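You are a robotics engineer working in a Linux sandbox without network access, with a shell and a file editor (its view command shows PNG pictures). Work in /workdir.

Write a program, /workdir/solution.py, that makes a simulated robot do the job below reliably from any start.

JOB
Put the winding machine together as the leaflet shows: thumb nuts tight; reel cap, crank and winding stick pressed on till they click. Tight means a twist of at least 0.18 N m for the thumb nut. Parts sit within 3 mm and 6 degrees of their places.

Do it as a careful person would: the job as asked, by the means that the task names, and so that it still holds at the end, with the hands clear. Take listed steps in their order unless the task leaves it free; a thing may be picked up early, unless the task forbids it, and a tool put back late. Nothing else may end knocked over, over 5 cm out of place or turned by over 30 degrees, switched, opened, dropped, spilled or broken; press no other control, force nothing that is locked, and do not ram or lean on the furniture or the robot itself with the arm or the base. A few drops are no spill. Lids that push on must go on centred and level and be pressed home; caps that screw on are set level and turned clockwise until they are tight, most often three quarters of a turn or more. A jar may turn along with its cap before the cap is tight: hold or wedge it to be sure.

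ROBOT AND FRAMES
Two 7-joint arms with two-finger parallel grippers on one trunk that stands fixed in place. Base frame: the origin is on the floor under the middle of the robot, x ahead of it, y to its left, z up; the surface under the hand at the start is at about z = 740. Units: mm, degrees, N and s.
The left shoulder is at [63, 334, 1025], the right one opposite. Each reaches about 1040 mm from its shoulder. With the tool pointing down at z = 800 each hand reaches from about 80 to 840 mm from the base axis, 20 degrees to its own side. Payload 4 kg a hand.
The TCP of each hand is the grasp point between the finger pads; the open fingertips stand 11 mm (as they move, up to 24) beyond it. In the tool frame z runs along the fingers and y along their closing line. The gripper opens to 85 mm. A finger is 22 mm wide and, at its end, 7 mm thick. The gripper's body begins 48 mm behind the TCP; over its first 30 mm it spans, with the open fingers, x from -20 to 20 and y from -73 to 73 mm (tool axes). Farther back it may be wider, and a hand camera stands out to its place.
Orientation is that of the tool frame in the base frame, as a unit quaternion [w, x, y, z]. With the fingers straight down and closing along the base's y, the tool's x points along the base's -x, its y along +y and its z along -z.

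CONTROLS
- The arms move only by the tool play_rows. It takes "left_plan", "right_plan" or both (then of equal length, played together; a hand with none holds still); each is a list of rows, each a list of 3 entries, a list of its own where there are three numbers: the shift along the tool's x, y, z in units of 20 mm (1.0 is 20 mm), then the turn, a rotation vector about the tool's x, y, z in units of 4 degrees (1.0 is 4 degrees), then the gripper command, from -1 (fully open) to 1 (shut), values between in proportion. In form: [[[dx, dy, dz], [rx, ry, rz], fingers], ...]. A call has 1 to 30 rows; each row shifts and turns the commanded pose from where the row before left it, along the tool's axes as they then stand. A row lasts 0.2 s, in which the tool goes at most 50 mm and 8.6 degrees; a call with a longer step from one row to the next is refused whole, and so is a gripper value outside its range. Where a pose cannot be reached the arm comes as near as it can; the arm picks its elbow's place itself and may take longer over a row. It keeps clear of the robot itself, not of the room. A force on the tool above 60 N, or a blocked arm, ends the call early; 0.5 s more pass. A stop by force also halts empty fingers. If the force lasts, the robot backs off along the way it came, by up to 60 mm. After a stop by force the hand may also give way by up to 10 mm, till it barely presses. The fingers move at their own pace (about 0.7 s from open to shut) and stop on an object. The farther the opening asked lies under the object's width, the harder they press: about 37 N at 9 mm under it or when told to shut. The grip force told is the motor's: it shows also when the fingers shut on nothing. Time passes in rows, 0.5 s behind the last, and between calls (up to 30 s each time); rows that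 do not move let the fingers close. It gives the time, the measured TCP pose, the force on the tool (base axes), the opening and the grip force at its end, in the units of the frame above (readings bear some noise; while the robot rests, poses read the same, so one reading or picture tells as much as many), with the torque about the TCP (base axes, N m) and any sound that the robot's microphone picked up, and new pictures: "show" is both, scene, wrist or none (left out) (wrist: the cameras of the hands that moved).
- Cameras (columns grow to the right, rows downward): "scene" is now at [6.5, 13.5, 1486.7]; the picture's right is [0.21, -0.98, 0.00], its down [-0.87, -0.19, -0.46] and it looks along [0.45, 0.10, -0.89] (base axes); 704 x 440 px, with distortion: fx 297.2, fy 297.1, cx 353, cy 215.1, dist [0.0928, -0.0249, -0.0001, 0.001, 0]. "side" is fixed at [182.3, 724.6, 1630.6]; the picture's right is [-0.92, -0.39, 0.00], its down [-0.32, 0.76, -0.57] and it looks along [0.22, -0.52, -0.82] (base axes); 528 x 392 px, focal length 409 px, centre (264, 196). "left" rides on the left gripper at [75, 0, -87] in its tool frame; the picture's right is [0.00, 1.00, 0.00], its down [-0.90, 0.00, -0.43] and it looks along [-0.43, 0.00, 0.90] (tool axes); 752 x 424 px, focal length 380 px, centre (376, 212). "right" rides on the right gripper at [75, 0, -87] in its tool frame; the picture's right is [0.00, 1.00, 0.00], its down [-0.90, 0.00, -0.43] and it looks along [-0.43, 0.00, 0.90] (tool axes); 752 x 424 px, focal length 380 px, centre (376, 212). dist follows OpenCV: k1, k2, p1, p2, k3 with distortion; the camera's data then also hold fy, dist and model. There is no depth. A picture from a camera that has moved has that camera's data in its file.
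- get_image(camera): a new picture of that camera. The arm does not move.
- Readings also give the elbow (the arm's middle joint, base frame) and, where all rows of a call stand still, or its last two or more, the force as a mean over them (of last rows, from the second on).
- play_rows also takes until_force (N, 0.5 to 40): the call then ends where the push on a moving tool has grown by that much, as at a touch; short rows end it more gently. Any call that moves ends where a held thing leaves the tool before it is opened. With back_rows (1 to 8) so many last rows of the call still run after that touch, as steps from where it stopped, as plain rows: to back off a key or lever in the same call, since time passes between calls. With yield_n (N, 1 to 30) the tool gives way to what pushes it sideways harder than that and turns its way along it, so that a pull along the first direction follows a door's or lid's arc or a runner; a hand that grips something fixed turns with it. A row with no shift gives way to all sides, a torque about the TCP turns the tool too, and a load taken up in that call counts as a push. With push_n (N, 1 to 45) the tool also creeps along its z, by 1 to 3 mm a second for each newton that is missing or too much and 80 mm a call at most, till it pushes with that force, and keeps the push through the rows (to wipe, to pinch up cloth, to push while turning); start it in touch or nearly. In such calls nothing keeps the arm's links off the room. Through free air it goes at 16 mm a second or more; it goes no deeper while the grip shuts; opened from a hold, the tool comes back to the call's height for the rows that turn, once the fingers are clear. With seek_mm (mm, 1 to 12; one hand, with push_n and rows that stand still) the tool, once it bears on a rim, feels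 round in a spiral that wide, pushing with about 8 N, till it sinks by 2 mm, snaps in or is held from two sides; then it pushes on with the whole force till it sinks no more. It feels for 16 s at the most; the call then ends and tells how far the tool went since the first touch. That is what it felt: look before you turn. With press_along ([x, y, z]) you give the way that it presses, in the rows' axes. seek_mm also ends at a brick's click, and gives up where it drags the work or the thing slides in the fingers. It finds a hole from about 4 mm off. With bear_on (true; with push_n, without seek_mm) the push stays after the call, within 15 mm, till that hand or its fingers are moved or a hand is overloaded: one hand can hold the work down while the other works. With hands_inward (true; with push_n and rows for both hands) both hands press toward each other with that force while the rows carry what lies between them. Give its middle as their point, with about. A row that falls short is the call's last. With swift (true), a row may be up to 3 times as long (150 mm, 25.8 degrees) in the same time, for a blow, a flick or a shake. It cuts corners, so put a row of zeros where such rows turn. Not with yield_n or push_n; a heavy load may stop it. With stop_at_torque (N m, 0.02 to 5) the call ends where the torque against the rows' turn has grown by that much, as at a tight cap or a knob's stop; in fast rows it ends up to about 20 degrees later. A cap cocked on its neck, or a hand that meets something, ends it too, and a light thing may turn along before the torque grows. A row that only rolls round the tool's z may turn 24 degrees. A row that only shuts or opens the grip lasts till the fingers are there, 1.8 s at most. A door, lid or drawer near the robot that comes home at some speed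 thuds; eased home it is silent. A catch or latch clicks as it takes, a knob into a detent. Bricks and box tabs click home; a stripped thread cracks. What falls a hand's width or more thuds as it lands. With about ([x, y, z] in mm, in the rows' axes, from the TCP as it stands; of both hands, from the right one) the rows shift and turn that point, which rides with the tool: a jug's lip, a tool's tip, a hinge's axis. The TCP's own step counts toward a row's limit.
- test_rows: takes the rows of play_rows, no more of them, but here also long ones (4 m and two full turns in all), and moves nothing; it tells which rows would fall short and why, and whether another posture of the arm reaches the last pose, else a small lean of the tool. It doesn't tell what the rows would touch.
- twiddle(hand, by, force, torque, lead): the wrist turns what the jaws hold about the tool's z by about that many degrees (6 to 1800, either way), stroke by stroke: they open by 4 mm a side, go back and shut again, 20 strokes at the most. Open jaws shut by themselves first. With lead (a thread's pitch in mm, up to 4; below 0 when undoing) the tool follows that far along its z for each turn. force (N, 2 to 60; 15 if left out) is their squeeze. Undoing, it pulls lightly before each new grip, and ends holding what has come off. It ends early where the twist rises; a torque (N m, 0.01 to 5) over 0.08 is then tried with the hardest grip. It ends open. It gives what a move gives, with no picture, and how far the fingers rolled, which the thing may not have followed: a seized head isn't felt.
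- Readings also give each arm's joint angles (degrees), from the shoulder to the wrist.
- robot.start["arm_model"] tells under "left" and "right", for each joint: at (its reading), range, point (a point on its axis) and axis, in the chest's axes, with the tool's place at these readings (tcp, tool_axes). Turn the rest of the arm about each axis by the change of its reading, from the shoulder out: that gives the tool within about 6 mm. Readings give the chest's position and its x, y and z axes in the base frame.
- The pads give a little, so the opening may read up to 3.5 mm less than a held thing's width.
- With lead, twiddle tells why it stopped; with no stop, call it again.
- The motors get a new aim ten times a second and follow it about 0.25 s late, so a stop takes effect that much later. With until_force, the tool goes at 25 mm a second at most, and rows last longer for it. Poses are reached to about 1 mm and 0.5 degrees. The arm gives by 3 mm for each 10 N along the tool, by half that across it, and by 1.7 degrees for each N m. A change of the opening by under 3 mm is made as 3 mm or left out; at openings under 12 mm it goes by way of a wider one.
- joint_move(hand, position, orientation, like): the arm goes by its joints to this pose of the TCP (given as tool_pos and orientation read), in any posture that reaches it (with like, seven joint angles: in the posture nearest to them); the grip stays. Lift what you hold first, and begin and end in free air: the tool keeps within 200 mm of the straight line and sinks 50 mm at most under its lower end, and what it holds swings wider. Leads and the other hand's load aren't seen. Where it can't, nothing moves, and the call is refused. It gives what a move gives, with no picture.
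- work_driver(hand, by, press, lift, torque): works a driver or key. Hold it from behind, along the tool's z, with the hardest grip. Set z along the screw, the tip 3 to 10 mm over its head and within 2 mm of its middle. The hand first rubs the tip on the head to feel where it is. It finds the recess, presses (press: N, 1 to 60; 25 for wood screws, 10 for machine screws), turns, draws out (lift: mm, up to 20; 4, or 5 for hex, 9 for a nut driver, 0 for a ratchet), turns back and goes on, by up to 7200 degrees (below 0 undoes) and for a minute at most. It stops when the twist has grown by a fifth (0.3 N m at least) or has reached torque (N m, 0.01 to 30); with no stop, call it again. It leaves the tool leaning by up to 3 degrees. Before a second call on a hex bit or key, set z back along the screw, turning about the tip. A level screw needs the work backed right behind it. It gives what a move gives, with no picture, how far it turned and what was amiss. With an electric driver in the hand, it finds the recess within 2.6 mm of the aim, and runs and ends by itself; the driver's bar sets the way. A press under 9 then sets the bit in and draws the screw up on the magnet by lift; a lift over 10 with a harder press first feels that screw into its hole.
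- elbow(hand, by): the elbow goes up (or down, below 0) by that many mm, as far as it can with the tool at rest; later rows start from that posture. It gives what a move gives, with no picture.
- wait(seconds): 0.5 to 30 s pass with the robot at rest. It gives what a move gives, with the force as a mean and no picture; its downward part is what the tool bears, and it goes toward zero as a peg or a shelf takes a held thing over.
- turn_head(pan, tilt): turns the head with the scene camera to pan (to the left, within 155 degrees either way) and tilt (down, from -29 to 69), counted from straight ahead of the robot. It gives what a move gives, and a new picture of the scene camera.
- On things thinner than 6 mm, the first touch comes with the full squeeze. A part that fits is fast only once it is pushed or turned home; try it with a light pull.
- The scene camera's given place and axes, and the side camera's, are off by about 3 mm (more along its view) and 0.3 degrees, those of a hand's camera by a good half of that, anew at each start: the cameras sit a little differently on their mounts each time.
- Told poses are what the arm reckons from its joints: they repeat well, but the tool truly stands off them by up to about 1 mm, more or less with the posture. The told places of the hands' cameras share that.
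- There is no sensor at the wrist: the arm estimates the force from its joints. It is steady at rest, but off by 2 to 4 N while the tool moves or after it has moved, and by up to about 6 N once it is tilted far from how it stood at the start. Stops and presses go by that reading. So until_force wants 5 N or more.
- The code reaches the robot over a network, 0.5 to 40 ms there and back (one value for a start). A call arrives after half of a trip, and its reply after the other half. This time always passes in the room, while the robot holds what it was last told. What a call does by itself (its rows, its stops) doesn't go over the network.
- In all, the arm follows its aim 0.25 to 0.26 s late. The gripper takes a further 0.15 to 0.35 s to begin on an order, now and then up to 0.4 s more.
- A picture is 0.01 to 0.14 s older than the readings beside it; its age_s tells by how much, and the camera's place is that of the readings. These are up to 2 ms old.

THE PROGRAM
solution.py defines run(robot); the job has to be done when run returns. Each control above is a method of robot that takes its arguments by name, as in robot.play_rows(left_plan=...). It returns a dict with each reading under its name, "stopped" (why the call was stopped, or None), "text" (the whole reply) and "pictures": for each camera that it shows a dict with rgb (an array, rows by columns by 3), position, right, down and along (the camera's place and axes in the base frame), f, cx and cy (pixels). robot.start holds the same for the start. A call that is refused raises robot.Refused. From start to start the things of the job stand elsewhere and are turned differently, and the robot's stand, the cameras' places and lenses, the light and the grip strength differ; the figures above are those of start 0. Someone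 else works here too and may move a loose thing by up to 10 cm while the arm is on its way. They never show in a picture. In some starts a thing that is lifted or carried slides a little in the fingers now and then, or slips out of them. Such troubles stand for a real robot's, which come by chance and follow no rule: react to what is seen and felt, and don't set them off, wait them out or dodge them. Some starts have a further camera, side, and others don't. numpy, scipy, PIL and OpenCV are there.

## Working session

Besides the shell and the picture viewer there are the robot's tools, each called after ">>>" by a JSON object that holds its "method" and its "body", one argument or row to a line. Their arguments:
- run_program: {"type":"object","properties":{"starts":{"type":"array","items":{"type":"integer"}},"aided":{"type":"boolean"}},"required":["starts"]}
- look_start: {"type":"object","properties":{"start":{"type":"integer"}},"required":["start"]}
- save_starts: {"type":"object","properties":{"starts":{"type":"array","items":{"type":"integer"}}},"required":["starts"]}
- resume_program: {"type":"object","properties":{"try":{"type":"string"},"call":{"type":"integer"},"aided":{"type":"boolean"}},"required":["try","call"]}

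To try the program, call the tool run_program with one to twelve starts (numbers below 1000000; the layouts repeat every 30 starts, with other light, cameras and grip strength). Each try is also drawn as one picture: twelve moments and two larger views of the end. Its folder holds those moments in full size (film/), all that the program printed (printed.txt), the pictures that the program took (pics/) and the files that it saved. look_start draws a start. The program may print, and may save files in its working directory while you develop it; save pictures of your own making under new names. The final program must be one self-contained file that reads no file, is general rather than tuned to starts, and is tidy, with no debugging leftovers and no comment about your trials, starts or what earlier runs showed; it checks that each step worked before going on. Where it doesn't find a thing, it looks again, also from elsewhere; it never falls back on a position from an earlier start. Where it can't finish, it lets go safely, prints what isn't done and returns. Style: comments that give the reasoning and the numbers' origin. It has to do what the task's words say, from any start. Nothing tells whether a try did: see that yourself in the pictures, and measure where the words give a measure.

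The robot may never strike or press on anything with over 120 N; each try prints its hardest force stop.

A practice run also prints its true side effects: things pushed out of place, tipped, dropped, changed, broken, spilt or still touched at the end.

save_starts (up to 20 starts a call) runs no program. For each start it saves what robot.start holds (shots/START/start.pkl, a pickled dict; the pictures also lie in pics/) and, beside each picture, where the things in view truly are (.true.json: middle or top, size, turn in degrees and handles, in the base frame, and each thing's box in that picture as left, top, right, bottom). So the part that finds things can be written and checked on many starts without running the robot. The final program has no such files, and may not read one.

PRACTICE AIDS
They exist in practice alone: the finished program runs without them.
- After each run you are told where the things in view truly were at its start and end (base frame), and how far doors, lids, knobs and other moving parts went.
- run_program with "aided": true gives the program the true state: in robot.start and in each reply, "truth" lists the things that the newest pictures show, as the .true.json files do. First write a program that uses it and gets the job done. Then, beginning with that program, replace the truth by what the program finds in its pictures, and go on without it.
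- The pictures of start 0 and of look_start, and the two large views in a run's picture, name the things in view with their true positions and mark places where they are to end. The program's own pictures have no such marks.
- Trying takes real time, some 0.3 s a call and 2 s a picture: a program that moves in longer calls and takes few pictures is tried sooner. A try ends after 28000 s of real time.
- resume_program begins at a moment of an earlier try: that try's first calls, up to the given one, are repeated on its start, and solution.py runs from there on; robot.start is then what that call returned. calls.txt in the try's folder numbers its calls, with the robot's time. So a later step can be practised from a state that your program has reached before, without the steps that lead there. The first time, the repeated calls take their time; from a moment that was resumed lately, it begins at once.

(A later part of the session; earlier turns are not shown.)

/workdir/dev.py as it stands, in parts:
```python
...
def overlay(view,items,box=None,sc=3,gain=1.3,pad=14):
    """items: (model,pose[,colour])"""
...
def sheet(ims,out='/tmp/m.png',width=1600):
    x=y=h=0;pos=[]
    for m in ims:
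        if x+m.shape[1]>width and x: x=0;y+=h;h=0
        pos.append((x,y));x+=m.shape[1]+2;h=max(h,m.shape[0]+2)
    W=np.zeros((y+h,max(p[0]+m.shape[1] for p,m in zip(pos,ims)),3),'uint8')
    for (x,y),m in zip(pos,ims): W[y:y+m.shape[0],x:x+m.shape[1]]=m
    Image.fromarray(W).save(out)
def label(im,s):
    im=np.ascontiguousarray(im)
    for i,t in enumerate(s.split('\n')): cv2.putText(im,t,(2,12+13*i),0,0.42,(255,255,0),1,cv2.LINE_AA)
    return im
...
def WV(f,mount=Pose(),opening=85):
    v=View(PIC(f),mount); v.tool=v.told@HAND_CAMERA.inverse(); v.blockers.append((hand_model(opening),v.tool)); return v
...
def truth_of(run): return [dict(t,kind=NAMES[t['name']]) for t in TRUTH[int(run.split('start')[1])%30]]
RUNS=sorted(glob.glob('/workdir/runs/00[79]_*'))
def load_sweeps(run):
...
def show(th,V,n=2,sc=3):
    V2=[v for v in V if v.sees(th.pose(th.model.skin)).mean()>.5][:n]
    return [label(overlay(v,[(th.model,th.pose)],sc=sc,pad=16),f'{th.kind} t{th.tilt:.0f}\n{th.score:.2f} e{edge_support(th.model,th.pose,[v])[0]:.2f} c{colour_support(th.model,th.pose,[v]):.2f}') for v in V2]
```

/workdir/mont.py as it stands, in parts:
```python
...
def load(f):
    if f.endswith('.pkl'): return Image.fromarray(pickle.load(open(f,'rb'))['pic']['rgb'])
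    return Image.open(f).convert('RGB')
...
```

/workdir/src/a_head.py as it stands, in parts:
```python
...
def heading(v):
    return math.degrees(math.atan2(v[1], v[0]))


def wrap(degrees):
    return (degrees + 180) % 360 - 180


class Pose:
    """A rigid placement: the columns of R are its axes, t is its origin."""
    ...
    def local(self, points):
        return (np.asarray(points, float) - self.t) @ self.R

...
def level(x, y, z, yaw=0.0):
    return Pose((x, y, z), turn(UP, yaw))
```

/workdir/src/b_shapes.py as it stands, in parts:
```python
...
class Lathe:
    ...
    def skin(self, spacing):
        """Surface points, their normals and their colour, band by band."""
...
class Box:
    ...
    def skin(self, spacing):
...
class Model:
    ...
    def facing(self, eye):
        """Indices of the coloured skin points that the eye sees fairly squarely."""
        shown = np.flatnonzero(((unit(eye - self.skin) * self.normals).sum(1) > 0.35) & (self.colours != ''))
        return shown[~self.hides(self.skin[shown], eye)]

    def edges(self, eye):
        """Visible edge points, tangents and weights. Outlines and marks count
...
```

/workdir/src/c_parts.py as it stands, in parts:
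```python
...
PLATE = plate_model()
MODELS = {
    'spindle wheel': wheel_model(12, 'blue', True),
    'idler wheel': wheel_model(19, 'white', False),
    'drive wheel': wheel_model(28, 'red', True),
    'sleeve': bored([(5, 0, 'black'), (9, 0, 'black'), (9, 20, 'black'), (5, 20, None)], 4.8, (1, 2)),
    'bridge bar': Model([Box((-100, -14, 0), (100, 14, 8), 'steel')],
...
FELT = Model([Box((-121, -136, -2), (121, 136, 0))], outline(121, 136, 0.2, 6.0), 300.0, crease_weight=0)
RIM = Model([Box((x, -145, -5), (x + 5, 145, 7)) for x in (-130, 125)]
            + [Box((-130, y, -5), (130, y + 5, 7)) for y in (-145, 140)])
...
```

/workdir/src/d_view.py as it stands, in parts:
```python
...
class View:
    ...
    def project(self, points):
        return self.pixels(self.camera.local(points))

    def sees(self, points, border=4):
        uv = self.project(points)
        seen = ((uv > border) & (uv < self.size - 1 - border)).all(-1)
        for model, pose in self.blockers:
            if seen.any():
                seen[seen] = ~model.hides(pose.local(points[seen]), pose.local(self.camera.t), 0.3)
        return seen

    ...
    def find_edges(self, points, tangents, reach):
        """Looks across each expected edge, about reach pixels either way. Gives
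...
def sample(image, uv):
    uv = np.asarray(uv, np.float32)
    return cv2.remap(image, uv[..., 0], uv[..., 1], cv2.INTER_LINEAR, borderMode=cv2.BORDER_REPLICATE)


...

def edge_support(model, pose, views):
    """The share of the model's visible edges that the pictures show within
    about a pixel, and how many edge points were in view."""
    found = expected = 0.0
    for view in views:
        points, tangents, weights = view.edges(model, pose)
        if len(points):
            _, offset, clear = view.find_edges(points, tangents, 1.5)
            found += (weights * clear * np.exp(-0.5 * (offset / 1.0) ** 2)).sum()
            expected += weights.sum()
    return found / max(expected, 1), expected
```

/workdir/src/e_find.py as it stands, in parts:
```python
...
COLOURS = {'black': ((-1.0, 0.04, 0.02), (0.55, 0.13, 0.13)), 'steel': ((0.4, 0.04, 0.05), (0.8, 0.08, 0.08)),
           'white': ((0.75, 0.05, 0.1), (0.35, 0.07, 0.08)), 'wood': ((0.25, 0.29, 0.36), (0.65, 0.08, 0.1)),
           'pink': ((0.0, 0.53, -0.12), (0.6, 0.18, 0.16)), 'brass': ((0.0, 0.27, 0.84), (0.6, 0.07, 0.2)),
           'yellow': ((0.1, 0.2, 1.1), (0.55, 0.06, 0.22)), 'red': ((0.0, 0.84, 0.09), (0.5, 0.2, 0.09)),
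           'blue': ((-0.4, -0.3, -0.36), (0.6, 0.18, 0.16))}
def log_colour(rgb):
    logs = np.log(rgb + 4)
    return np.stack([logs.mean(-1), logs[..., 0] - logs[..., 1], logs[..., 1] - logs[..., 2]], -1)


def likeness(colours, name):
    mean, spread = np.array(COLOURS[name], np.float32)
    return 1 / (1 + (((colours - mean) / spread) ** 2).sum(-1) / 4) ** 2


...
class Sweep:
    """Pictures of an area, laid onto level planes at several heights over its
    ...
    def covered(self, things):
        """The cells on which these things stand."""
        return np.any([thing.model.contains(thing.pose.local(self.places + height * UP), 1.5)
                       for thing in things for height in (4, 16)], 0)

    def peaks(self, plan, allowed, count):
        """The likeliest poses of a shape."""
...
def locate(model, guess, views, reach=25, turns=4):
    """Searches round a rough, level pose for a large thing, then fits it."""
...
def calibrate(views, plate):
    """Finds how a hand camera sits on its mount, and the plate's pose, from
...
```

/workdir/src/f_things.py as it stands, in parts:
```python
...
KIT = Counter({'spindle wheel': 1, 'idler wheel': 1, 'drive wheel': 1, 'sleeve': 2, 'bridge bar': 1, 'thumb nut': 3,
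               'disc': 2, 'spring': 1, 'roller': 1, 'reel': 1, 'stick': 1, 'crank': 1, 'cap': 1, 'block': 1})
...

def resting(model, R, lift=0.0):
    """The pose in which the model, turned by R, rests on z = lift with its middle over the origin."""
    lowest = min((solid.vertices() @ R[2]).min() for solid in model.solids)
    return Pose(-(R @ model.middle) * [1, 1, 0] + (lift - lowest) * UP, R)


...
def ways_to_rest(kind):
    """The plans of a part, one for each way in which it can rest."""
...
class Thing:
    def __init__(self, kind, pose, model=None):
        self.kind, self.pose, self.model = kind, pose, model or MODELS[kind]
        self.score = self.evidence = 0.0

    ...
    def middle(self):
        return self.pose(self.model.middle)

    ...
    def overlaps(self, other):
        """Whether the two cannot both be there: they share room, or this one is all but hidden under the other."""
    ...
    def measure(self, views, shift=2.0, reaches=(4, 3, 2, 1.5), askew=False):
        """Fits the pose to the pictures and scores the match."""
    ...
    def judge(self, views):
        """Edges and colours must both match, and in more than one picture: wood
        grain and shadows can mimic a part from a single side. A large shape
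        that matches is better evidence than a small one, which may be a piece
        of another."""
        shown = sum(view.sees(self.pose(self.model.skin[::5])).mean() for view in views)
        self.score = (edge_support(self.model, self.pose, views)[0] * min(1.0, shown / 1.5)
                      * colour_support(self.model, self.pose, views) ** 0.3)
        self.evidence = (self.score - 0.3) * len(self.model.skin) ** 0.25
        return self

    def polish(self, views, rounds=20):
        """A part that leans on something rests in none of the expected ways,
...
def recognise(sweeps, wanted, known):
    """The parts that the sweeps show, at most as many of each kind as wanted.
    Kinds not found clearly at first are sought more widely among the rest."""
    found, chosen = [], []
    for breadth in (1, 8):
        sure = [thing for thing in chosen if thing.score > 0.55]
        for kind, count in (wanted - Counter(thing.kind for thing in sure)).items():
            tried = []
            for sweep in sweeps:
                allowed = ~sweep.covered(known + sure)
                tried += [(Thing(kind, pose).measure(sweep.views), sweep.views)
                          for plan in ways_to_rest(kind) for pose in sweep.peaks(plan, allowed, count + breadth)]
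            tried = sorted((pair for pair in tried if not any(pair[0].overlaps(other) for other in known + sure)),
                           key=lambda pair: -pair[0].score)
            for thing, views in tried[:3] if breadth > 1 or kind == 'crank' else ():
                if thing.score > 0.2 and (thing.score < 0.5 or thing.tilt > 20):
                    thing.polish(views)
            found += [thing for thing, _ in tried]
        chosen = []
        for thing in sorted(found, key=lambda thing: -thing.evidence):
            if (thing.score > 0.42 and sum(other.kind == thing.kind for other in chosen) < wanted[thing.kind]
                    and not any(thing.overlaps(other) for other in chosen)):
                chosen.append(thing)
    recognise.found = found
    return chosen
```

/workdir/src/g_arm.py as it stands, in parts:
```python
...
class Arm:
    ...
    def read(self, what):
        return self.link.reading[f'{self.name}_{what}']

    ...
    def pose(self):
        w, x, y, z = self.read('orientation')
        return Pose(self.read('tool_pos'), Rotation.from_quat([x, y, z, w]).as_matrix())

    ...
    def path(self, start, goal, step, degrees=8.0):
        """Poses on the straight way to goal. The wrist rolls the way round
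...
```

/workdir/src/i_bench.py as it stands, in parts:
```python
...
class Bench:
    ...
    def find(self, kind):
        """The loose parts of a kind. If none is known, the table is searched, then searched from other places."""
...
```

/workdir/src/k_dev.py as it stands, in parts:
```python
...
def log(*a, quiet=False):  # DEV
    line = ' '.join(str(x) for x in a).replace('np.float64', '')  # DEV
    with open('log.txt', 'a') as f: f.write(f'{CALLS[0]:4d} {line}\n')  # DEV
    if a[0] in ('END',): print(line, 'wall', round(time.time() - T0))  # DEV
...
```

```bash
cd /workdir; cat dev.py; cat t_det.py par.sh; ls runs/010_start63/pics | head -5; ls runs/010_start63/pics | wc -l; head -c 600 runs/010_start63/pics/$(ls runs/010_start63/pics | grep json | sed -n 20p); grep -h ' see ' runs/010_start63/log.txt runs/010_start76/log.txt | cut -c1-50 | head -42 | paste - - -
```

```text
"""dev helpers: exec the sources into this namespace"""
import glob,pickle,json,sys,time,os
for _f in sorted(glob.glob('/workdir/src/[a-y]_*.py')): exec(compile(open(_f).read(),_f,'exec'))
from PIL import Image
def PK(f): return pickle.load(open(f,'rb'))['pic']
def overlay(view,items,box=None,sc=3,gain=1.3,pad=14):
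    """items: (model,pose[,colour])"""
    pts=[(view.project(view.edges(it[0],it[1])[0]),view.edges(it[0],it[1])[2],it[2] if len(it)>2 else (0,255,0)) for it in items]
    if box is None:
        c=view.project(items[0][1](items[0][0].skin)); box=(*(c.min(0)-pad),*(c.max(0)+pad))
    x0,y0,x1,y1=[int(v) for v in box]; x0=min(max(x0,0),view.size[0]-8);y0=min(max(y0,0),view.size[1]-8);x1=max(min(x1,view.size[0]),x0+8);y1=max(min(y1,view.size[1]),y0+8)
    im=np.clip(view.rgb[y0:y1,x0:x1]*gain,0,255).astype('uint8')
    im=cv2.resize(im,None,fx=sc,fy=sc,interpolation=cv2.INTER_CUBIC)
    for uv,w,col in pts:
        for (u,v),ww in zip(uv,w):
            cv2.circle(im,(int(((u-x0+.5)*sc-.5)*16),int(((v-y0+.5)*sc-.5)*16)),16 if sc>1.5 else 8,col if ww==1 else (255,0,255),-1,cv2.LINE_AA,4)
    return np.ascontiguousarray(im[::-1,::-1]) if view.dist is None else im
def sheet(ims,out='/tmp/m.png',width=1600):
    x=y=h=0;pos=[]
    for m in ims:
        if x+m.shape[1]>width and x: x=0;y+=h;h=0
        pos.append((x,y));x+=m.shape[1]+2;h=max(h,m.shape[0]+2)
    W=np.zeros((y+h,max(p[0]+m.shape[1] for p,m in zip(pos,ims)),3),'uint8')
    for (x,y),m in zip(pos,ims): W[y:y+m.shape[0],x:x+m.shape[1]]=m
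    Image.fromarray(W).save(out)
def label(im,s):
    im=np.ascontiguousarray(im)
    for i,t in enumerate(s.split('\n')): cv2.putText(im,t,(2,12+13*i),0,0.42,(255,255,0),1,cv2.LINE_AA)
    return im
def PIC(f):
    """picture dict from a run's png"""
    d=json.load(open(f[:-4]+'.json')); d={k:(np.array(v) if isinstance(v,list) else v) for k,v in d.items()}
    d['rgb']=np.array(Image.open(f).convert('RGB')); return d
def WV(f,mount=Pose(),opening=85):
    v=View(PIC(f),mount); v.tool=v.told@HAND_CAMERA.inverse(); v.blockers.append((hand_model(opening),v.tool)); return v
def survey_of(run,hand):
    c=pickle.load(open(f'{run}/cal.pkl','rb'))[hand]
    fs=sorted(glob.glob(f'{run}/pics/*_{hand}.png'))[1:]
    m=Pose(*c['mount'])
    return [WV(f,m) for f in fs],Pose(*c['plate']),Pose(*c['tray'])
def tune(build,params,cases,free,steps=(1,.5,.25),rounds=2):
    """coordinate ascent on edge support; cases: [pose,views]"""
    def score(p,refit=True):
        m=build(**p); s=0
        for c in cases:
            q=fit(m,c[0],c[1],free,(2,1.5)); s+=edge_support(m,q,c[1])[0]
        return s/len(cases)
    for st in steps:
        for _ in range(rounds):
            m=build(**params)
            for c in cases: c[0]=fit(m,c[0],c[1],free)
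            best=score(params)
            for k in params:
                for d in (st,-st):
                    moved=False
                    while True:
                        p=dict(params); p[k]+=d; s=score(p)
                        if s>best+1e-4: best=s;params=p;moved=True
                        else: break
                    if moved: break
            print(st,round(best,3),params,flush=True)
    return params
NAMES = {'drive wheel': 'drive wheel', 'idler wheel': 'idler wheel', 'spindle wheel': 'spindle wheel', 'spacer sleeve': 'sleeve', 'bridge bar': 'bridge bar', 'tension disc': 'disc',
         'tension spring': 'spring', 'strip reel': 'reel', 'guide roller': 'roller', 'thumb nut': 'thumb nut', 'reel cap': 'cap', 'hand crank': 'crank'}
TRUTH=pickle.load(open('/workdir/truth30.pkl','rb'))
def truth_of(run): return [dict(t,kind=NAMES[t['name']]) for t in TRUTH[int(run.split('start')[1])%30]]
RUNS=sorted(glob.glob('/workdir/runs/00[79]_*'))
def load_sweeps(run):
  sweeps=[];known=[]
  for hand in ('left','right'):
    V,plate,tr=survey_of(run,hand); V=V[3:7]; side=1 if hand=='left' else -1
    tray=locate(FELT,Pose([*tr.t[:2],745],tr.R),V)
    g=tray(np.stack([*np.meshgrid(np.linspace(-110,110,20),np.linspace(-120,120,20)),np.zeros((20,20))],-1).reshape(-1,3))
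    g=np.median(np.vstack([log_colour(sample(v.rgb,v.project(g[v.sees(g)])[None])[0]) for v in V if v.sees(g).any()]),0)
    for v in V: v.grey=g
    def floor(plan,tray=tray):
        q=(plan-tray.t[:2])@tray.R[:2,:2]; return np.where((np.abs(q)<(128,143)).all(-1),745.,740.)
    c=tray([(-side*x,y,0) for x in (-150,270) for y in (-170,200)])
    sweeps.append(Sweep(V,c.min(0),c.max(0),floor)); known+=[Thing('tray',tray,RIM),Thing('plate',plate,PLATE)]
  return sweeps,known,plate
def show(th,V,n=2,sc=3):
    V2=[v for v in V if v.sees(th.pose(th.model.skin)).mean()>.5][:n]
    return [label(overlay(v,[(th.model,th.pose)],sc=sc,pad=16),f'{th.kind} t{th.tilt:.0f}\n{th.score:.2f} e{edge_support(th.model,th.pose,[v])[0]:.2f} c{colour_support(th.model,th.pose,[v]):.2f}') for v in V2]
from dev import *
for run in RUNS[int(sys.argv[1])::int(sys.argv[2])]:
  t0=time.time(); sweeps,known,plate=load_sweeps(run)
  ch=recognise(sweeps,KIT,known); found=recognise.found; T=truth_of(run); o=[]
  for th in ch:
    d=min([np.linalg.norm(th.middle-t['centre']) for t in T if t['kind']==th.kind] or [0])
    riv=max([(f.evidence-th.evidence,f.kind,round(f.tilt),round(f.score,2)) for f in found if f is not th and f.overlaps(th) and (f.kind!=th.kind or angle_between(f.pose.R[:,2],th.pose.R[:,2])>30)] or [(-9,)])
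    V=sweeps[int(th.middle[1]<plate.t[1])].views
    if th.score<.6 or th.tilt>3 or d>2.5 or riv[0]>-.25 or th.kind=='stick': o.append(f"{th.kind[:7]} {th.score:.2f}(e{edge_support(th.model,th.pose,V)[0]:.2f} c{colour_support(th.model,th.pose,V):.2f})"+(f" t{th.tilt:.0f}" if th.tilt>3 else '')+(f" ERR{d:.0f}" if d>2.5 else '')+(f" RIV{riv[0]:.2f}{riv[1:]}" if riv[0]>-.25 else ''))
  rest=max([(round(f.score,2),f.kind,round(f.tilt)) for f in found if not any(f.overlaps(c) for c in ch+known)])
  print(run[-7:],len(ch),f'{time.time()-t0:.0f}s',', '.join(o),'| rest',rest,flush=True)
#!/bin/bash
export OMP_NUM_THREADS=1 OPENBLAS_NUM_THREADS=1; (python3 $1 0 2 > /tmp/a.txt 2>&1 & python3 $1 1 2 > /tmp/b.txt 2>&1; wait); cat /tmp/a.txt /tmp/b.txt | sed 's/np.float64//g'
000_left.json
000_left.png
000_right.json
000_right.png
000_scene.json
278
{"position": [616.1, -546.8, 980.1], "right": [0.9995, 0.0316, -0.0001], "down": [0.0286, -0.9028, 0.4289], "along": [0.0134, -0.4288, -0.9033], "f": 380.0, "cx": 376.0, "cy": 212.0, "age_s": 0.075}  39  see 0.7 [(0.79), (0.72)] [-0.   0.1  0. ] [0	  59  see 0.66 [(0.53), (0.49)] [-0.2 -0.4  0. ] [	  79  see 0.6 [(0.62), (0.68)] [0.1 0.4 0. ] [0. 0
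 100  see 0.49 [(0.54), (0.47)] [-0.4 -0.   0. ] [	 119  see 0.6 [(0.76), (0.7)] [ 0.2 -1.4  0. ] [0.	 143  see 0.62 [(0.76), (0.64)] [-0.2 -0.   0. ] [
 163  see 0.6 [(0.77), (0.73)] [-0.5 -2.6  0. ] [0	 183  see 0.79 [(0.93), (0.93)] [ 0.3 -1.1  0.4] [	 204  see 0.65 [(0.86), (0.7)] [-0.1 -1.6 -2.2] [0
 245  see 0.64 [(0.86), (0.34)] [-0.2 -1.3  0. ] [	 261  see 0.63 [(0.89), (0.64)] [-0.3 -0.9 -2.2] [	 303  see 0.73 [(0.86), (0.39)] [-0.1 -0.2  0. ] [
 317  see 0.76 [(0.89), (0.4)] [-0.1  0.4  0. ] [0	 337  see 0.75 [(0.9), (0.46)] [0.1 0.  0. ] [0. 0	 357  see 0.67 [(0.77), (0.66)] [ 0.1  0.6 -2.4] [
 381  see 0.69 [(0.85), (0.48)] [-0.1 -0.1  0. ] [	 436  see 0.66 [(0.79), (0.73)] [-0.2 -0.4 -0.1] [	 457  see 0.69 [(0.87), (0.69)] [ 0.1 -1.3  0. ] [
 481  see 0.85 [(0.94), (0.51)] [-0.2 -0.2  0. ] [	 501  see 0.84 [(0.91), (0.68)] [-0.  -0.3  0. ] [	 524  see 0.61 [(0.67), (0.76)] [-0.3 -0.8 -1.2] [
 549  see 0.68 [(0.81), (0.77)] [ 0.8 -0.5  0.1] [	 571  see 0.8 [(0.92), (0.72)] [0.4 0.5 0. ] [0. 0	  39  see 0.74 [(0.84), (0.78)] [-0. -0.  0.] [0. 
  58  see 0.69 [(0.66), (0.53)] [-0.1 -0.6  0. ] [	  78  see 0.66 [(0.57), (0.7)] [-0.1 -0.1  0. ] [0	 102  see 0.61 [(0.66), (0.59)] [-0.2 -0.   0. ] [
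 122  see 0.61 [(0.75), (0.53)] [ 0.1 -0.5  0. ] [	 145  see 0.88 [(0.93), (0.93)] [ 0.  -0.6  0.7] [	 168  see 0.68 [(0.84), (0.72)] [-0. -0.  0.] [0. 
 216  see 0.61 [(0.76), (0.62)] [-0.3 -0.2  0. ] [	 257  see 0.74 [(0.85), (0.69)] [-0.3 -0.1  0. ] [	 277  see 0.73 [(0.84), (0.67)] [-0.4 -0.2  0. ] [
 300  see 0.7 [(0.75), (0.58)] [-0.2  0.1  0. ] [0	 320  see 0.62 [(0.75), (0.63)] [-0.1 -0.3  0. ] [	 360  see 0.68 [(0.8), (0.66)] [-0.1 -0.3  0. ] [0
 380  see 0.74 [(0.86), (0.69)] [-0.3 -0.3  0. ] [	 403  see 0.75 [(0.88), (0.74)] [0. 0. 0.] [0. 0. 	 429  see 0.68 [(0.79), (0.65)] [0.1 0.2 0. ] [-0.
 450  see 0.82 [(0.9), (0.75)] [0.4 0.4 0. ] [0. 0	 486  see 0.73 [(0.89), (0.74)] [-0.4 -0.1  2.4] [	 522  see 0.57 [(0.69), (0.61)] [ 2.2 -0.9  0. ] [
```

View /workdir/start0/pics/000_side.png

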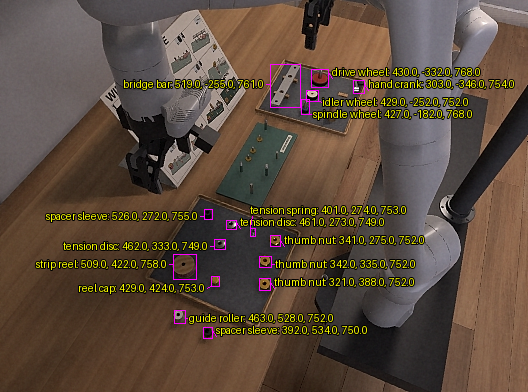

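```bash
cd /workdir; ls runs/010_start60/pics | grep png | head -24 | tr '\n' ' '; cat > t_1.py <<'E'
from dev import *
r='runs/010_start60/pics/'
fs=sorted(glob.glob(r+'*_left.png'))[4:9]
m=Pose((-.2,.2,.2))
V=[WV(f,m) for f in fs]
tray=locate(FELT,level(436.7,353.4,745,-90),V); print(tray.t,heading(tray.R[:,0]))
felt = tray([(x, y, 0) for x in range(-110, 111, 11) for y in range(-120, 121, 12)])
g=np.median(log_colour(np.vstack([sample(v.rgb, v.project(felt)[None])[0][v.sees(felt)] for v in V])),0)
for v in V: v.grey=g
th=Thing('sleeve',level(392.4,534.4,740)).measure(V); print(th.score,th.pose.t,[round(v.sees(th.pose(th.model.skin)).mean(),2) for v in V])
ims=show(th,V,5,4)
# weak second views in 63
r='runs/010_start63/'
print(open(r+'calls.txt').read().split('\n')[243:246]);
sheet(ims)
E
python3 t_1.py; grep -v ' keys ' runs/010_start63/log.txt | grep -E 'plate (left|right)|found' | cut -c1-80 | head -24
```

```text
000_left.png 000_right.png 000_scene.png 000_side.png 006_left.png 008_left.png 011_left.png 014_left.png 016_left.png 018_left.png 020_left.png 023_left.png 027_right.png 029_right.png 032_right.png 035_right.png 037_right.png 039_right.png 041_right.png 044_right.png 047_right.png 049_right.png 055_right.png 059_right.png [436.02511333 354.65453186 745.72597685] -90.89346760958743
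0.5052048247862554 [390.43325896 534.37483694 740.13915043] [np.float64(0.0), np.float64(1.0), np.float64(1.0), np.float64(1.0), np.float64(1.0)]
['244 561.1 s play_rows', '245 561.2 s get_image', '246 566.5 s play_rows']
   8 plate left [-0.9  1.3 -4.6] [677.  -90.1 750. ] -90.16 0.78
  25 plate right [ 0.6  1.3 -0.6] [676.8 -91.6 750. ] -90.14 0.82
  35 found bridge bar [ 712. -393.  761.] 0 0.8
  35 found stick [ 533. -327.  777.] 0 0.77
  35 found reel [734. 277. 759.] 0 0.71
  35 found drive wheel [ 626. -473.  769.] 0 0.69
  35 found idler wheel [ 622. -393.  752.] 0 0.78
  35 found disc [694. 126. 750.] 0 0.79
  35 found crank [ 517. -420.  754.] 89 0.68
  35 found disc [692. 185. 750.] 0 0.77
  35 found spindle wheel [ 618. -323.  769.] 0 0.74
  35 found cap [654. 274. 754.] 0 0.78
  35 found spring [634. 123. 754.] 0 0.72
  35 found roller [589. 366. 750.] 89 0.68
  35 found sleeve [759. 128. 756.] 0 0.66
  35 found thumb nut [562. 242. 753.] 0 0.64
  35 found thumb nut [574. 121. 753.] 0 0.61
  35 found thumb nut [572. 181. 753.] 0 0.6
  35 found sleeve [617. 385. 750.] 0 0.55
  35 found block [ 779. -411.  747.] 33 0.52
 256 found thumb nut [572. 181. 753.] 0 0.67
 313 found disc [692. 185. 750.] 0 0.77
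 545 found crank [ 581. -146.  757.] 10 0.64
```

View /tmp/m.png

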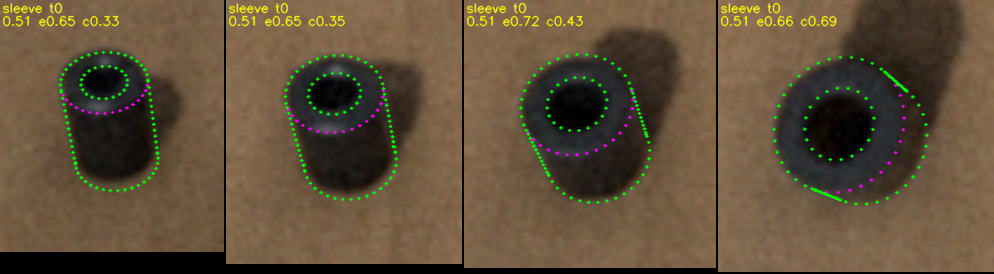

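```bash
cd /workdir; cat >> dev.py <<'E'
def load_full(run):
  """sweeps of a full-job run (3 plate + 5 tray pictures per arm)"""
  sweeps=[];known=[]; cf=run+'/cal2.pkl'; cache=pickle.load(open(cf,'rb')) if os.path.exists(cf) else {}
  L=[l for l in open(run+'/log.txt') if ' plate left' in l or ' plate right' in l or ' tray ' in l]
  num=lambda s:[float(x) for x in s.replace('[',' ').replace(']',' ').split()[3:]]
  for hand in ('left','right'):
    side=1 if hand=='left' else -1; fs=sorted(glob.glob(f'{run}/pics/*_{hand}.png'))[1:9]
    if hand not in cache:
      p=num([l for l in L if 'plate '+hand in l][0]); t=num([l for l in L if 'tray '+hand in l][0])
      m,plate,_=calibrate([WV(f) for f in fs[:3]],level(*p[3:7]))
      V=[WV(f,m) for f in fs[3:]]
      tray=max([locate(FELT,level(t[0],t[1],745,y),V) for y in (-98,-90,-82)],key=lambda q:edge_support(FELT,q,V)[0])
      cache[hand]=[(x.t,x.R) for x in (m,plate,tray)]; pickle.dump(cache,open(cf,'wb'))
    m,plate,tray=[Pose(*x) for x in cache[hand]]; V=[WV(f,m) for f in fs[3:]]
    felt=tray([(x,y,0) for x in range(-110,111,11) for y in range(-120,121,12)])
    g=np.median(log_colour(np.vstack([sample(v.rgb,v.project(felt)[None])[0][v.sees(felt)] for v in V])),0)
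    for v in V: v.grey=g
    def floor(plan,tray=tray):
        q=(plan-tray.t[:2])@tray.R[:2,:2]; return np.where((np.abs(q)<(128,143)).all(-1),tray.t[2],740.)
    c=tray([(-side*(x+30),y,0) for x in (-180,240) for y in (-170,200)])
    sweeps.append(Sweep(V,c.min(0),c.max(0),floor)); known+=[Thing('tray',tray,RIM),Thing('plate',plate,PLATE)]
  return sweeps,known,plate
def load_any(run): return load_sweeps(run) if os.path.exists(run+'/cal.pkl') else load_full(run)
RUNS+=sorted(glob.glob('/workdir/runs/010_*'))
E
cat > t_cand.py <<'E'
from dev import *
out=[]
for run in RUNS[int(sys.argv[1])::int(sys.argv[2])]:
  sweeps,known,plate=load_any(run); T=truth_of(run)
  ch=recognise(sweeps,KIT,known); C=[]
  good=[th for th in ch if th.kind in('stick','block') and th.score>.55 or any(t['kind']==th.kind and np.linalg.norm(th.middle-t['centre'])<6 for t in T)]
  for t in T:
    if not any(t['kind']==th.kind and np.linalg.norm(th.middle-t['centre'])<6 for th in good):
      c=[f for f in recognise.found if f.kind==t['kind'] and np.linalg.norm(f.middle-t['centre'])<6]
      print(run[-7:],'missed',t['kind'],[round(f.score,2) for f in c])
      if c: good.append(max(c,key=lambda f:f.score))
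  for th in good: C.append((th.kind,th.pose.t,th.pose.R,int(th.middle[1]<plate.t[1]),1))
  for kind in KIT:
    for k,sw in enumerate(sweeps):
      allowed=~sw.covered(known+good)
      tried=[Thing(kind,p).measure(sw.views) for plan in ways_to_rest(kind) for p in sw.peaks(plan,allowed,6)]
      tried=sorted([t for t in tried if not any(t.overlaps(o) for o in known+good)],key=lambda t:-t.score)[:3]
      for t in tried:
        if t.score>.33 and t.tilt>20: t.polish(sw.views,8)
        if t.score>.3: C.append((kind,t.pose.t,t.pose.R,k,0))
  pickle.dump(C,open(run+'/cand.pkl','wb')); print(run[-7:],len(good),len(C),flush=True)
E
time ./par.sh t_cand.py
```

```text
Still running in the background as job /tmp/bash_jobs.1000/384bcc8bbe83 (pid 4795).
```

```bash
cd /workdir; cat > t_2.py <<'E'
from dev import *
run='runs/010_start63'
ims=[]
for kind,p,hand,m in (('thumb nut',(572.5,180.5,745),'left',(-.9,1.3,-4.6)),('disc',(692,185,745),'left',(-.9,1.3,-4.6)),('disc',(694,126,745),'left',(-.9,1.3,-4.6)),('reel',(734,277,745),'left',(-.9,1.3,-4.6))):
  for f in sorted(glob.glob(f'{run}/pics/*_{hand}.png')):
    d=json.load(open(f[:-4]+'.json'))
    if np.linalg.norm(np.array(d['position'][:2])-p[:2])<80 and 875<d['position'][2]<910:
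      v=WV(f,Pose(m),36 if kind!='reel' else 60)
      th=Thing(kind,level(*p)).measure([v],3,(8,5,3,2,1.5))
      ims.append(label(overlay(v,[(th.model,th.pose)],sc=3 if kind!='reel' else 1.5,pad=25),f'{f[-12:]} {edge_support(th.model,th.pose,[v])[0]:.2f}')); break
sheet(ims)
E
python3 t_2.py
```

```text
(no output)
```

View /tmp/m.png

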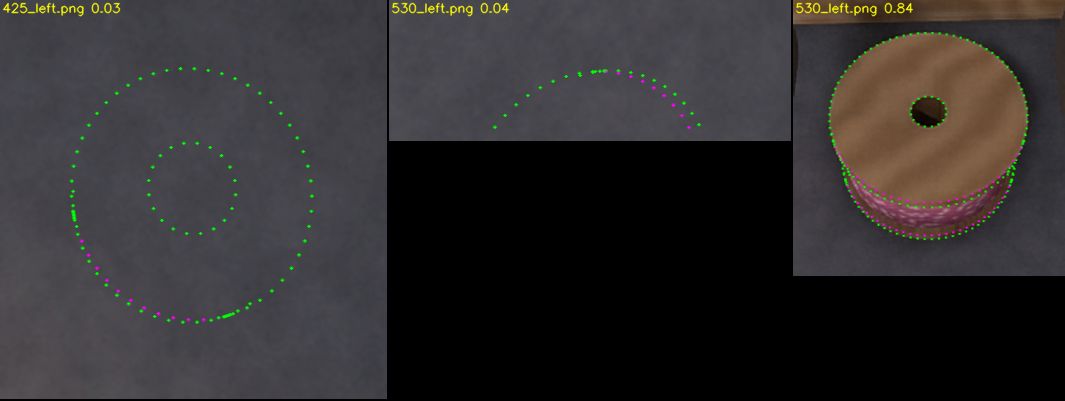

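```bash
cat /tmp/bash_jobs.1000/384bcc8bbe83/stdout /tmp/bash_jobs.1000/384bcc8bbe83/stderr | tail -30; cd /workdir; grep -m1 'heard' runs/010_start76/log.txt | cut -c100-300
cat > t_feat.py <<'E'
from dev import *
rows=[]
for run in RUNS[int(sys.argv[1])::int(sys.argv[2])]:
  sweeps,known,plate=load_any(run)
  for kind,t,R,k,lab in pickle.load(open(run+'/cand.pkl','rb')):
    th=Thing(kind,Pose(t,R)); V=sweeps[k].views; th.judge(V); per=[]
    for view in V:
      p,tg,w=view.edges(th.model,th.pose); d={}
      if len(p):
        n,o,c=view.find_edges(p,tg,1.5); d=dict(p=th.pose.local(p),tg=tg@th.pose.R,w=w,o=o,c=c,n=n,uv=view.project(p),mid=view.project(th.middle))
        d['in']=[log_colour(sample(view.rgb,(d['uv']+s*n)[None])[0])-view.grey for s in (-2.5,2.5)]
      sh=th.model.facing(th.pose.local(view.camera.t)); sh=sh[view.sees(th.pose(th.model.skin[sh]))]
      if len(sh): d['col']=log_colour(sample(view.rgb,view.project(th.pose(th.model.skin[sh]))[None])[0])-view.grey; d['names']=th.model.colours[sh]
      d['shown']=view.sees(th.pose(th.model.skin[::5])).mean()
      per.append(d)
    rows.append(dict(run=run[-7:],kind=kind,tilt=th.tilt,mid=th.middle,lab=lab,score=th.score,per=per,t=t,R=R,k=k,path=run))
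pickle.dump(rows,open(f'/tmp/feat{sys.argv[1]}.pkl','wb'))
E
time ./par.sh t_feat.py
```

```text
_start1 18 29
_start8 18 29
start36 18 24
start42 18 26
start48 18 34
start54 17 19
start63 17 31
start76 17 24
_start5 18 32
start33 18 28
start40 18 35
start47 18 28
start53 17 24
start60 missed sleeve [(0.51), (0.34), (0.51), (0.34)]
start60 18 31
start72 18 29

real	11m30.828s
user	21m38.537s
sys	0m3.585s
7, 0.0]', 'heard': 'snap'}
real	0m19.523s
user	0m36.449s
sys	0m0.561s
```

```bash
cd /workdir; cat > t_feat2.py <<'E'
from dev import *
R=pickle.load(open('/tmp/feat0.pkl','rb'))+pickle.load(open('/tmp/feat1.pkl','rb'))
def feats(r):
    m=MODELS[r['kind']]; P=[d for d in r['per'] if 'p' in d]
    s=np.concatenate([d['c']*np.exp(-.5*d['o']**2) for d in P]); w=np.concatenate([d['w'] for d in P])
    e=(s*w).sum()/w.sum()
    # by direction of the edge in the picture
    ang=np.concatenate([np.degrees(np.arctan2(d['n'][:,1],d['n'][:,0]))%180 for d in P])
    out=[]
    for a in range(0,180,15):
        k=w*(np.abs((ang-a+90)%180-90)<30)
        out.append(((s*k).sum()+e*3)/(k.sum()+3))
    # by side of the part
    p=np.concatenate([(d['p']-m.middle) for d in P])@r['R'].T
    az=np.degrees(np.arctan2(p[:,1],p[:,0])); side=[]
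    for a in range(0,360,30):
        k=w*(np.abs(wrap(az-a))<45); side.append(((s*k).sum()+e*3)/(k.sum()+3))
    pv=sorted((d['c']*np.exp(-.5*d['o']**2)*d['w']).sum()/d['w'].sum() for d in P if d['shown']>.5) or [0]
    C=[d for d in r['per'] if 'col' in d]
    col=np.concatenate([likeness(d['col'][d['names']==n],n) for d in C for n in set(d['names'])]).mean() if C else 0
    return e,min(out),min(side),pv[0],col
for r in R: r['f']=feats(r)
print('trues, lowest'); 
for r in sorted([r for r in R if r['lab']],key=lambda r:r['score'])[:16]: print(r['run'],r['kind'],round(r['tilt']),round(r['score'],2),np.round(r['f'],2))
print('ghosts')
for r in sorted([r for r in R if not r['lab']],key=lambda r:-r['score'])[:22]: print(r['run'],r['kind'],round(r['tilt']),r['mid'].round(),round(r['score'],2),np.round(r['f'],2))
for n in ('black',):
  for r in [r for r in R if r['lab'] and r['kind']=='sleeve']:
    c=np.vstack([d['col'] for d in r['per'] if 'col' in d]); print(r['run'],round(r['t'][2]),np.percentile(c,[15,50,85],0).T.round(2).tolist(),round(r['f'][4],2)) if r['f'][4]<.55 else 0
E
python3 t_feat2.py
```

```text
trues, lowest
start48 roller 0 0.51 [0.65 0.61 0.55 0.66 0.43]
start60 sleeve 0 0.51 [0.68 0.63 0.57 0.65 0.39]
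start42 sleeve 0 0.52 [0.72 0.64 0.58 0.69 0.67]
start63 sleeve 0 0.56 [0.75 0.7  0.69 0.74 0.37]
_start8 block 0 0.56 [0.74 0.56 0.53 0.63 0.39]
start36 crank 91 0.57 [0.72 0.61 0.52 0.72 0.45]
start72 drive wheel 0 0.57 [0.65 0.56 0.51 0.57 0.64]
start48 crank 89 0.57 [0.75 0.64 0.63 0.74 0.39]
start72 sleeve 0 0.57 [0.64 0.56 0.45 0.6  0.68]
start53 thumb nut 0 0.57 [0.65 0.62 0.59 0.64 0.66]
start72 crank 100 0.58 [0.67 0.6  0.55 0.64 0.61]
_start5 thumb nut 0 0.58 [0.67 0.55 0.6  0.62 0.63]
start72 block 39 0.59 [0.65 0.36 0.52 0.62 0.69]
start60 thumb nut 0 0.59 [0.69 0.64 0.6  0.66 0.57]
start33 sleeve 0 0.59 [0.8  0.76 0.75 0.77 0.36]
start54 roller 0 0.59 [0.71 0.62 0.62 0.67 0.52]
ghosts
start60 sleeve 91 [ 528. -144.  747.] 0.52 [0.59 0.29 0.23 0.43 0.64]
start72 sleeve 88 [ 541. -257.  751.] 0.51 [0.59 0.27 0.28 0.4  0.69]
start60 sleeve 104 [ 520. -143.  746.] 0.5 [0.57 0.23 0.24 0.41 0.65]
start72 block 0 [ 345. -391.  748.] 0.5 [0.68 0.47 0.54 0.63 0.36]
start40 disc 91 [729. 225. 755.] 0.5 [0.52 0.18 0.44 0.48 0.83]
start72 sleeve 89 [ 531. -256.  751.] 0.49 [0.56 0.23 0.17 0.37 0.68]
_start5 spring 89 [ 694. -149.  755.] 0.48 [0.52 0.4  0.3  0.41 0.79]
start40 spring 91 [ 643. -200.  754.] 0.47 [0.51 0.38 0.31 0.39 0.8 ]
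_start5 disc 87 [ 478. -279.  756.] 0.47 [0.61 0.49 0.54 0.56 0.42]
_start1 sleeve 74 [ 762. -298.  759.] 0.46 [0.53 0.14 0.26 0.45 0.66]
start60 spring 65 [ 547. -204.  755.] 0.45 [0.54 0.18 0.06 0.53 0.52]
start48 sleeve 92 [ 763. -450.  754.] 0.44 [0.54 0.22 0.28 0.31 0.52]
start42 spring 92 [ 546. -278.  754.] 0.44 [0.47 0.31 0.3  0.57 0.88]
start48 spring 65 [ 760. -368.  756.] 0.44 [0.55 0.33 0.12 0.53 0.49]
start33 spring 89 [ 523. -424.  749.] 0.44 [0.52 0.27 0.27 0.44 0.59]
start63 sleeve 77 [ 741. -373.  755.] 0.44 [0.52 0.2  0.29 0.45 0.57]
_start8 disc 103 [ 406. -187.  761.] 0.43 [0.52 0.32 0.38 0.49 0.52]
start48 sleeve 83 [ 760. -347.  758.] 0.42 [0.52 0.19 0.25 0.44 0.52]
start40 sleeve 99 [ 612. -234.  751.] 0.42 [0.52 0.38 0.17 0.43 0.52]
start47 spring 90 [372. 509. 753.] 0.42 [0.52 0.16 0.14 0.25 0.5 ]
start63 drive wheel 121 [ 714. -292.  763.] 0.42 [0.49 0.18 0.17 0.48 0.57]
start63 drive wheel 120 [560. 139. 764.] 0.41 [0.53 0.14 0.1  0.52 0.44]
_start1 739 [[-1.34, -0.93, -0.52], [0.04, 0.22, 0.33], [0.0, 0.14, 0.31]] 0.39
start63 740 [[-1.25, -0.91, -0.51], [0.04, 0.23, 0.31], [0.01, 0.18, 0.32]] 0.37
start33 739 [[-1.27, -1.01, -0.54], [0.01, 0.22, 0.31], [-0.02, 0.19, 0.32]] 0.36
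start60 739 [[-1.18, -0.81, -0.51], [0.03, 0.18, 0.3], [0.03, 0.16, 0.33]] 0.39
```

```bash
cd /workdir; cat > t_feat3.py <<'E'
exec(open('t_feat2.py').read().split("for r in R: r['f']")[0])
for blk in (None,((-1.0,0.1,0.08),(0.55,0.16,0.15))):
  if blk: COLOURS['black']=blk
  for r in R: r['f']=feats(r)
  cov=lambda r:min(1,sum(d['shown'] for d in r['per'])/1.5)
  for name,fn in dict(old=lambda f:f[0]*f[4]**.3,dirn=lambda f:f[1]*f[4]**.3,side=lambda f:f[2]*f[4]**.3,m3=lambda f:sum(f[:3])/3*f[4]**.3,m2=lambda f:(f[1]+f[2])/2*f[4]**.3,ed=lambda f:(f[0]+f[1])/2*f[4]**.3,es=lambda f:(f[0]+f[2])/2*f[4]**.3).items():
    t=sorted((round(fn(r['f'])*cov(r),2),r['kind'][:4]) for r in R if r['lab'] and r['kind']!='block'); g=sorted(((round(fn(r['f'])*cov(r),2),r['kind'][:4]) for r in R if not r['lab'] and r['kind']!='block'),reverse=True)
    print(name,'T',' '.join(f'{a}{b}' for a,b in t[:6]),'| med',t[len(t)//2][0],'| G',' '.join(f'{a}{b}' for a,b in g[:7]))
ims=[]
for r in R:
  if (r['run'],r['kind'],r['lab']) in (('_start5','disc',0),('start40','disc',0),('start42','sleeve',1),('start48','roller',1)) and .46<r['score']<.53:
    sw,_,_=load_any(r['path']); ims+=show(Thing(r['kind'],Pose(r['t'],r['R'])),sw[r['k']].views,2,3)
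sheet(ims)
E
python3 t_feat3.py
```

```text
old T 0.51roll 0.51slee 0.52slee 0.56slee 0.57cran 0.57cran | med 0.68 | G 0.52slee 0.51slee 0.5slee 0.5disc 0.49slee 0.48spri 0.47spri
dirn T 0.46roll 0.47roll 0.47slee 0.47slee 0.48cran 0.48thum | med 0.62 | G 0.38disc 0.37spri 0.37spri 0.35spri 0.31spri 0.31slee 0.29spri
side T 0.4slee 0.41cran 0.41cran 0.42slee 0.43roll 0.43slee | med 0.6 | G 0.42disc 0.42disc 0.35spri 0.32disc 0.31disc 0.29spri 0.28spri
m3 T 0.47roll 0.47slee 0.47slee 0.49cran 0.49slee 0.5cran | med 0.63 | G 0.42disc 0.38spri 0.37spri 0.37spri 0.36disc 0.34spri 0.33slee
m2 T 0.44slee 0.45cran 0.45cran 0.45roll 0.45slee 0.45slee | med 0.61 | G 0.4disc 0.36spri 0.32spri 0.32spri 0.29spri 0.29disc 0.29disc
ed T 0.49roll 0.49slee 0.49slee 0.52cran 0.53cran 0.53driv | med 0.65 | G 0.43spri 0.42disc 0.41spri 0.39slee 0.38spri 0.37spri 0.37slee
es T 0.47roll 0.47slee 0.47slee 0.49cran 0.49slee 0.5cran | med 0.64 | G 0.46disc 0.44disc 0.38spri 0.38spri 0.38spri 0.38slee 0.37disc
old T 0.5slee 0.51roll 0.54slee 0.55slee 0.56slee 0.56slee | med 0.67 | G 0.51slee 0.5slee 0.5disc 0.49slee 0.48spri 0.48slee 0.47spri
dirn T 0.45slee 0.46roll 0.47roll 0.48cran 0.48slee 0.48thum | med 0.61 | G 0.38disc 0.37spri 0.37spri 0.35spri 0.31spri 0.3slee 0.3slee
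side T 0.39slee 0.4slee 0.41cran 0.41cran 0.41slee 0.41slee | med 0.59 | G 0.42disc 0.42disc 0.35spri 0.32disc 0.31disc 0.29spri 0.28spri
m3 T 0.45slee 0.47roll 0.47slee 0.49cran 0.49cran 0.5roll | med 0.62 | G 0.42disc 0.38spri 0.37spri 0.37spri 0.36disc 0.34spri 0.34slee
m2 T 0.43slee 0.43slee 0.45cran 0.45cran 0.45roll 0.45thum | med 0.6 | G 0.4disc 0.36spri 0.32spri 0.32spri 0.29spri 0.29slee 0.29disc
ed T 0.47slee 0.49roll 0.51slee 0.52cran 0.53cran 0.53driv | med 0.64 | G 0.43spri 0.42disc 0.41spri 0.38spri 0.38slee 0.37spri 0.37slee
es T 0.45slee 0.47roll 0.47slee 0.49cran 0.49slee 0.5cran | med 0.63 | G 0.46disc 0.44disc 0.38spri 0.38spri 0.38spri 0.37slee 0.37disc
```

View /tmp/m.png

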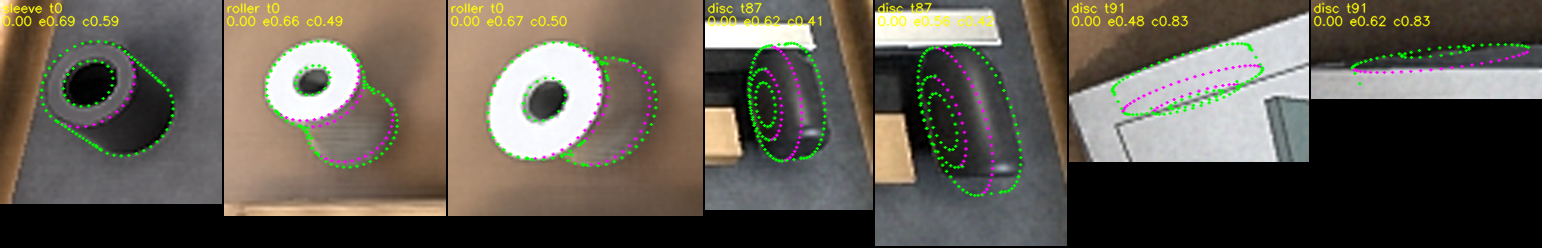

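```bash
cd /workdir; cp -r src src_run010; python3 - <<'E'
import re,glob
def sub(f,a,b,n=1):
    s=open(f).read(); assert a in s,(f,a); open(f,'w').write(s.replace(a,b) if n==0 else s.replace(a,b,n))
s=open('src/d_view.py').read(); i=s.index('def edge_support')
s=s[:i]+'''def edge_support(model, pose, views, weakest=False):
    """The share of the model's visible edges that the pictures show within
    about a pixel; with weakest, of those that run in the worst shown direction."""
    rows = [np.zeros((0, 3))]
    for view in views:
        points, tangents, weights = view.edges(model, pose)
        if len(points):
            normal, offset, clear = view.find_edges(points, tangents, 1.5)
            rows.append(np.column_stack([weights * clear * np.exp(-0.5 * offset ** 2), weights, np.arctan2(*normal.T)]))
    found, expected, angles = np.vstack(rows).T
    share = float(found.sum() / max(expected.sum(), 1))
    if not weakest:
        return share
    # Fans 60 degrees wide; one with few edges in it leans toward the overall share.
    fans = np.abs(np.sin(angles - np.radians(np.arange(0, 180, 15))[:, None])) < 0.5
    return float(((fans @ found + 3 * share) / (fans @ expected + 3)).min())
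'''
open('src/d_view.py','w').write(s)
for f in glob.glob('src/*.py')+['dev.py','t_det.py']:
    s=open(f).read()
    out='';i=0
    while (j:=s.find('edge_support(',i))>=0:
        k=j+len('edge_support(');d=1
        while d: d+={'(':1,')':-1}.get(s[k],0);k+=1
        out+=s[i:k]; i=k+3 if s[k:k+3]=='[0]' else k
    open(f,'w').write(out+s[i:])
f='src/f_things.py'
sub(f,'''        """Edges and colours must both match, and in more than one picture: wood
        grain and shadows can mimic a part from a single side. A large shape
        that matches is better evidence than a small one, which may be a piece
        of another."""''','''        """Colours and edges of all directions must match, and in more than one
        picture: rims, wood grain and shadows can mimic a part's long sides, or
        its look from one side. A large shape that matches is better evidence
        than a small one, which may be a piece of another."""''')
sub(f,"edge_support(self.model, self.pose, views) * min","edge_support(self.model, self.pose, views, weakest=True) * min")
sub(f,"(self.score - 0.3)","(self.score - 0.25)")
sub(f,"thing.score > 0.55]","thing.score > SURE]")
sub(f,"if thing.score > 0.2 and (thing.score < 0.5 or thing.tilt > 20):","if thing.score > 0.13 and (thing.score < SURE or thing.tilt > 20):")
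sub(f,"thing.score > 0.42 and","thing.score > LIKELY and")
sub(f,"    recognise.found = found\n","    recognise.found = found  # DEV\n")
sub(f,"\n\n\ndef resting","\nLIKELY, SURE = 0.35, 0.46      # scores: look-alikes seldom reach the first, real parts seldom miss the second\n\n\ndef resting")
sub(f,'''    def __init__(self, kind, pose, model=None):
        self.kind, self.pose, self.model = kind, pose, model or MODELS[kind]
        self.score = self.evidence = 0.0''','''    def __init__(self, kind, pose, model=None):
        self.kind, self.pose, self.model = kind, pose, model or MODELS[kind]
        self.score = self.evidence = 1.0''')
sub('t_det.py','load_sweeps','load_any'); sub('t_det.py','th.score<.6 or','th.score<.5 or'); sub('t_det.py'," or th.kind=='stick'","")
E
grep -n "edge_support" src/*.py | grep '\[0\]' | cut -c1-150; (time ./par.sh t_det.py) 2>&1 | cut -c1-330
```

```text
_start1 18 36s crank 0.57(e0.76 c0.60) t90 | rest (0.27, 'disc', 180)
_start8 18 41s crank 0.55(e0.72 c0.58) t90, roller 0.57(e0.75 c0.63) t89, block 0.48(e0.73 c0.41) t6 | rest ((0.27), 'sleeve', 91)
start36 18 34s crank 0.50(e0.71 c0.45) t92, block 0.49(e0.89 c0.58) | rest ((0.15), 'drive wheel', 123)
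start42 18 37s crank 0.59(e0.74 c0.67) t101, sleeve 0.47(e0.71 c0.65), block 0.48(e0.87 c0.50) | rest ((0.3), 'spring', 92)
start48 18 35s crank 0.49(e0.75 c0.39) t89, thumb n 0.50(e0.71 c0.58), thumb n 0.48(e0.69 c0.60), roller 0.47(e0.65 c0.43) | rest ((0.21), 'crank', 100)
start54 17 32s  | rest ((0.18), 'crank', 88)
start63 17 45s bridge  0.70(e0.85 c0.76) ERR3, drive w 0.66(e0.78 c0.65) ERR3, spindle 0.69(e0.83 c0.66) ERR3, crank 0.63(e0.79 c0.64) t89, roller 0.60(e0.78 c0.64) t89, thumb n 0.50(e0.71 c0.61) | rest (0.25, 'disc', 90)
start76 17 37s  | rest (0.19, 'spindle wheel', 105)
_start5 18 35s crank 0.60(e0.77 c0.64) t91, thumb n 0.48(e0.67 c0.63) | rest ((0.21), 'crank', 84)
start33 18 40s roller 0.61(e0.83 c0.58) t90, crank 0.53(e0.68 c0.58) t89 ERR3, block 0.51(e0.82 c0.47) t3 | rest ((0.17), 'crank', 89)
start40 18 34s crank 0.51(e0.74 c0.50) t90, block 0.48(e0.82 c0.55) | rest (0.26, 'sleeve', 83)
start47 18 36s crank 0.52(e0.66 c0.68) t102 | rest (0.19, 'sleeve', 88)
start53 17 38s roller 0.47(e0.69 c0.63) | rest (0.21, 'disc', 0)
start60 18 42s cap 0.68(e0.82 c0.73) RIV-0.24('cap', 180, 0.61), crank 0.58(e0.75 c0.62) t89, sleeve 0.47(e0.68 c0.39) | rest (0.23, 'sleeve', 90)
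start72 18 41s crank 0.52(e0.67 c0.61) t100, drive w 0.49(e0.65 c0.64), sleeve 0.50(e0.64 c0.68), block 0.50(e0.69 c0.37) t11 | rest (0.21, 'spindle wheel', 108)

real	4m57.638s
user	9m14.356s
sys	0m2.567s
```

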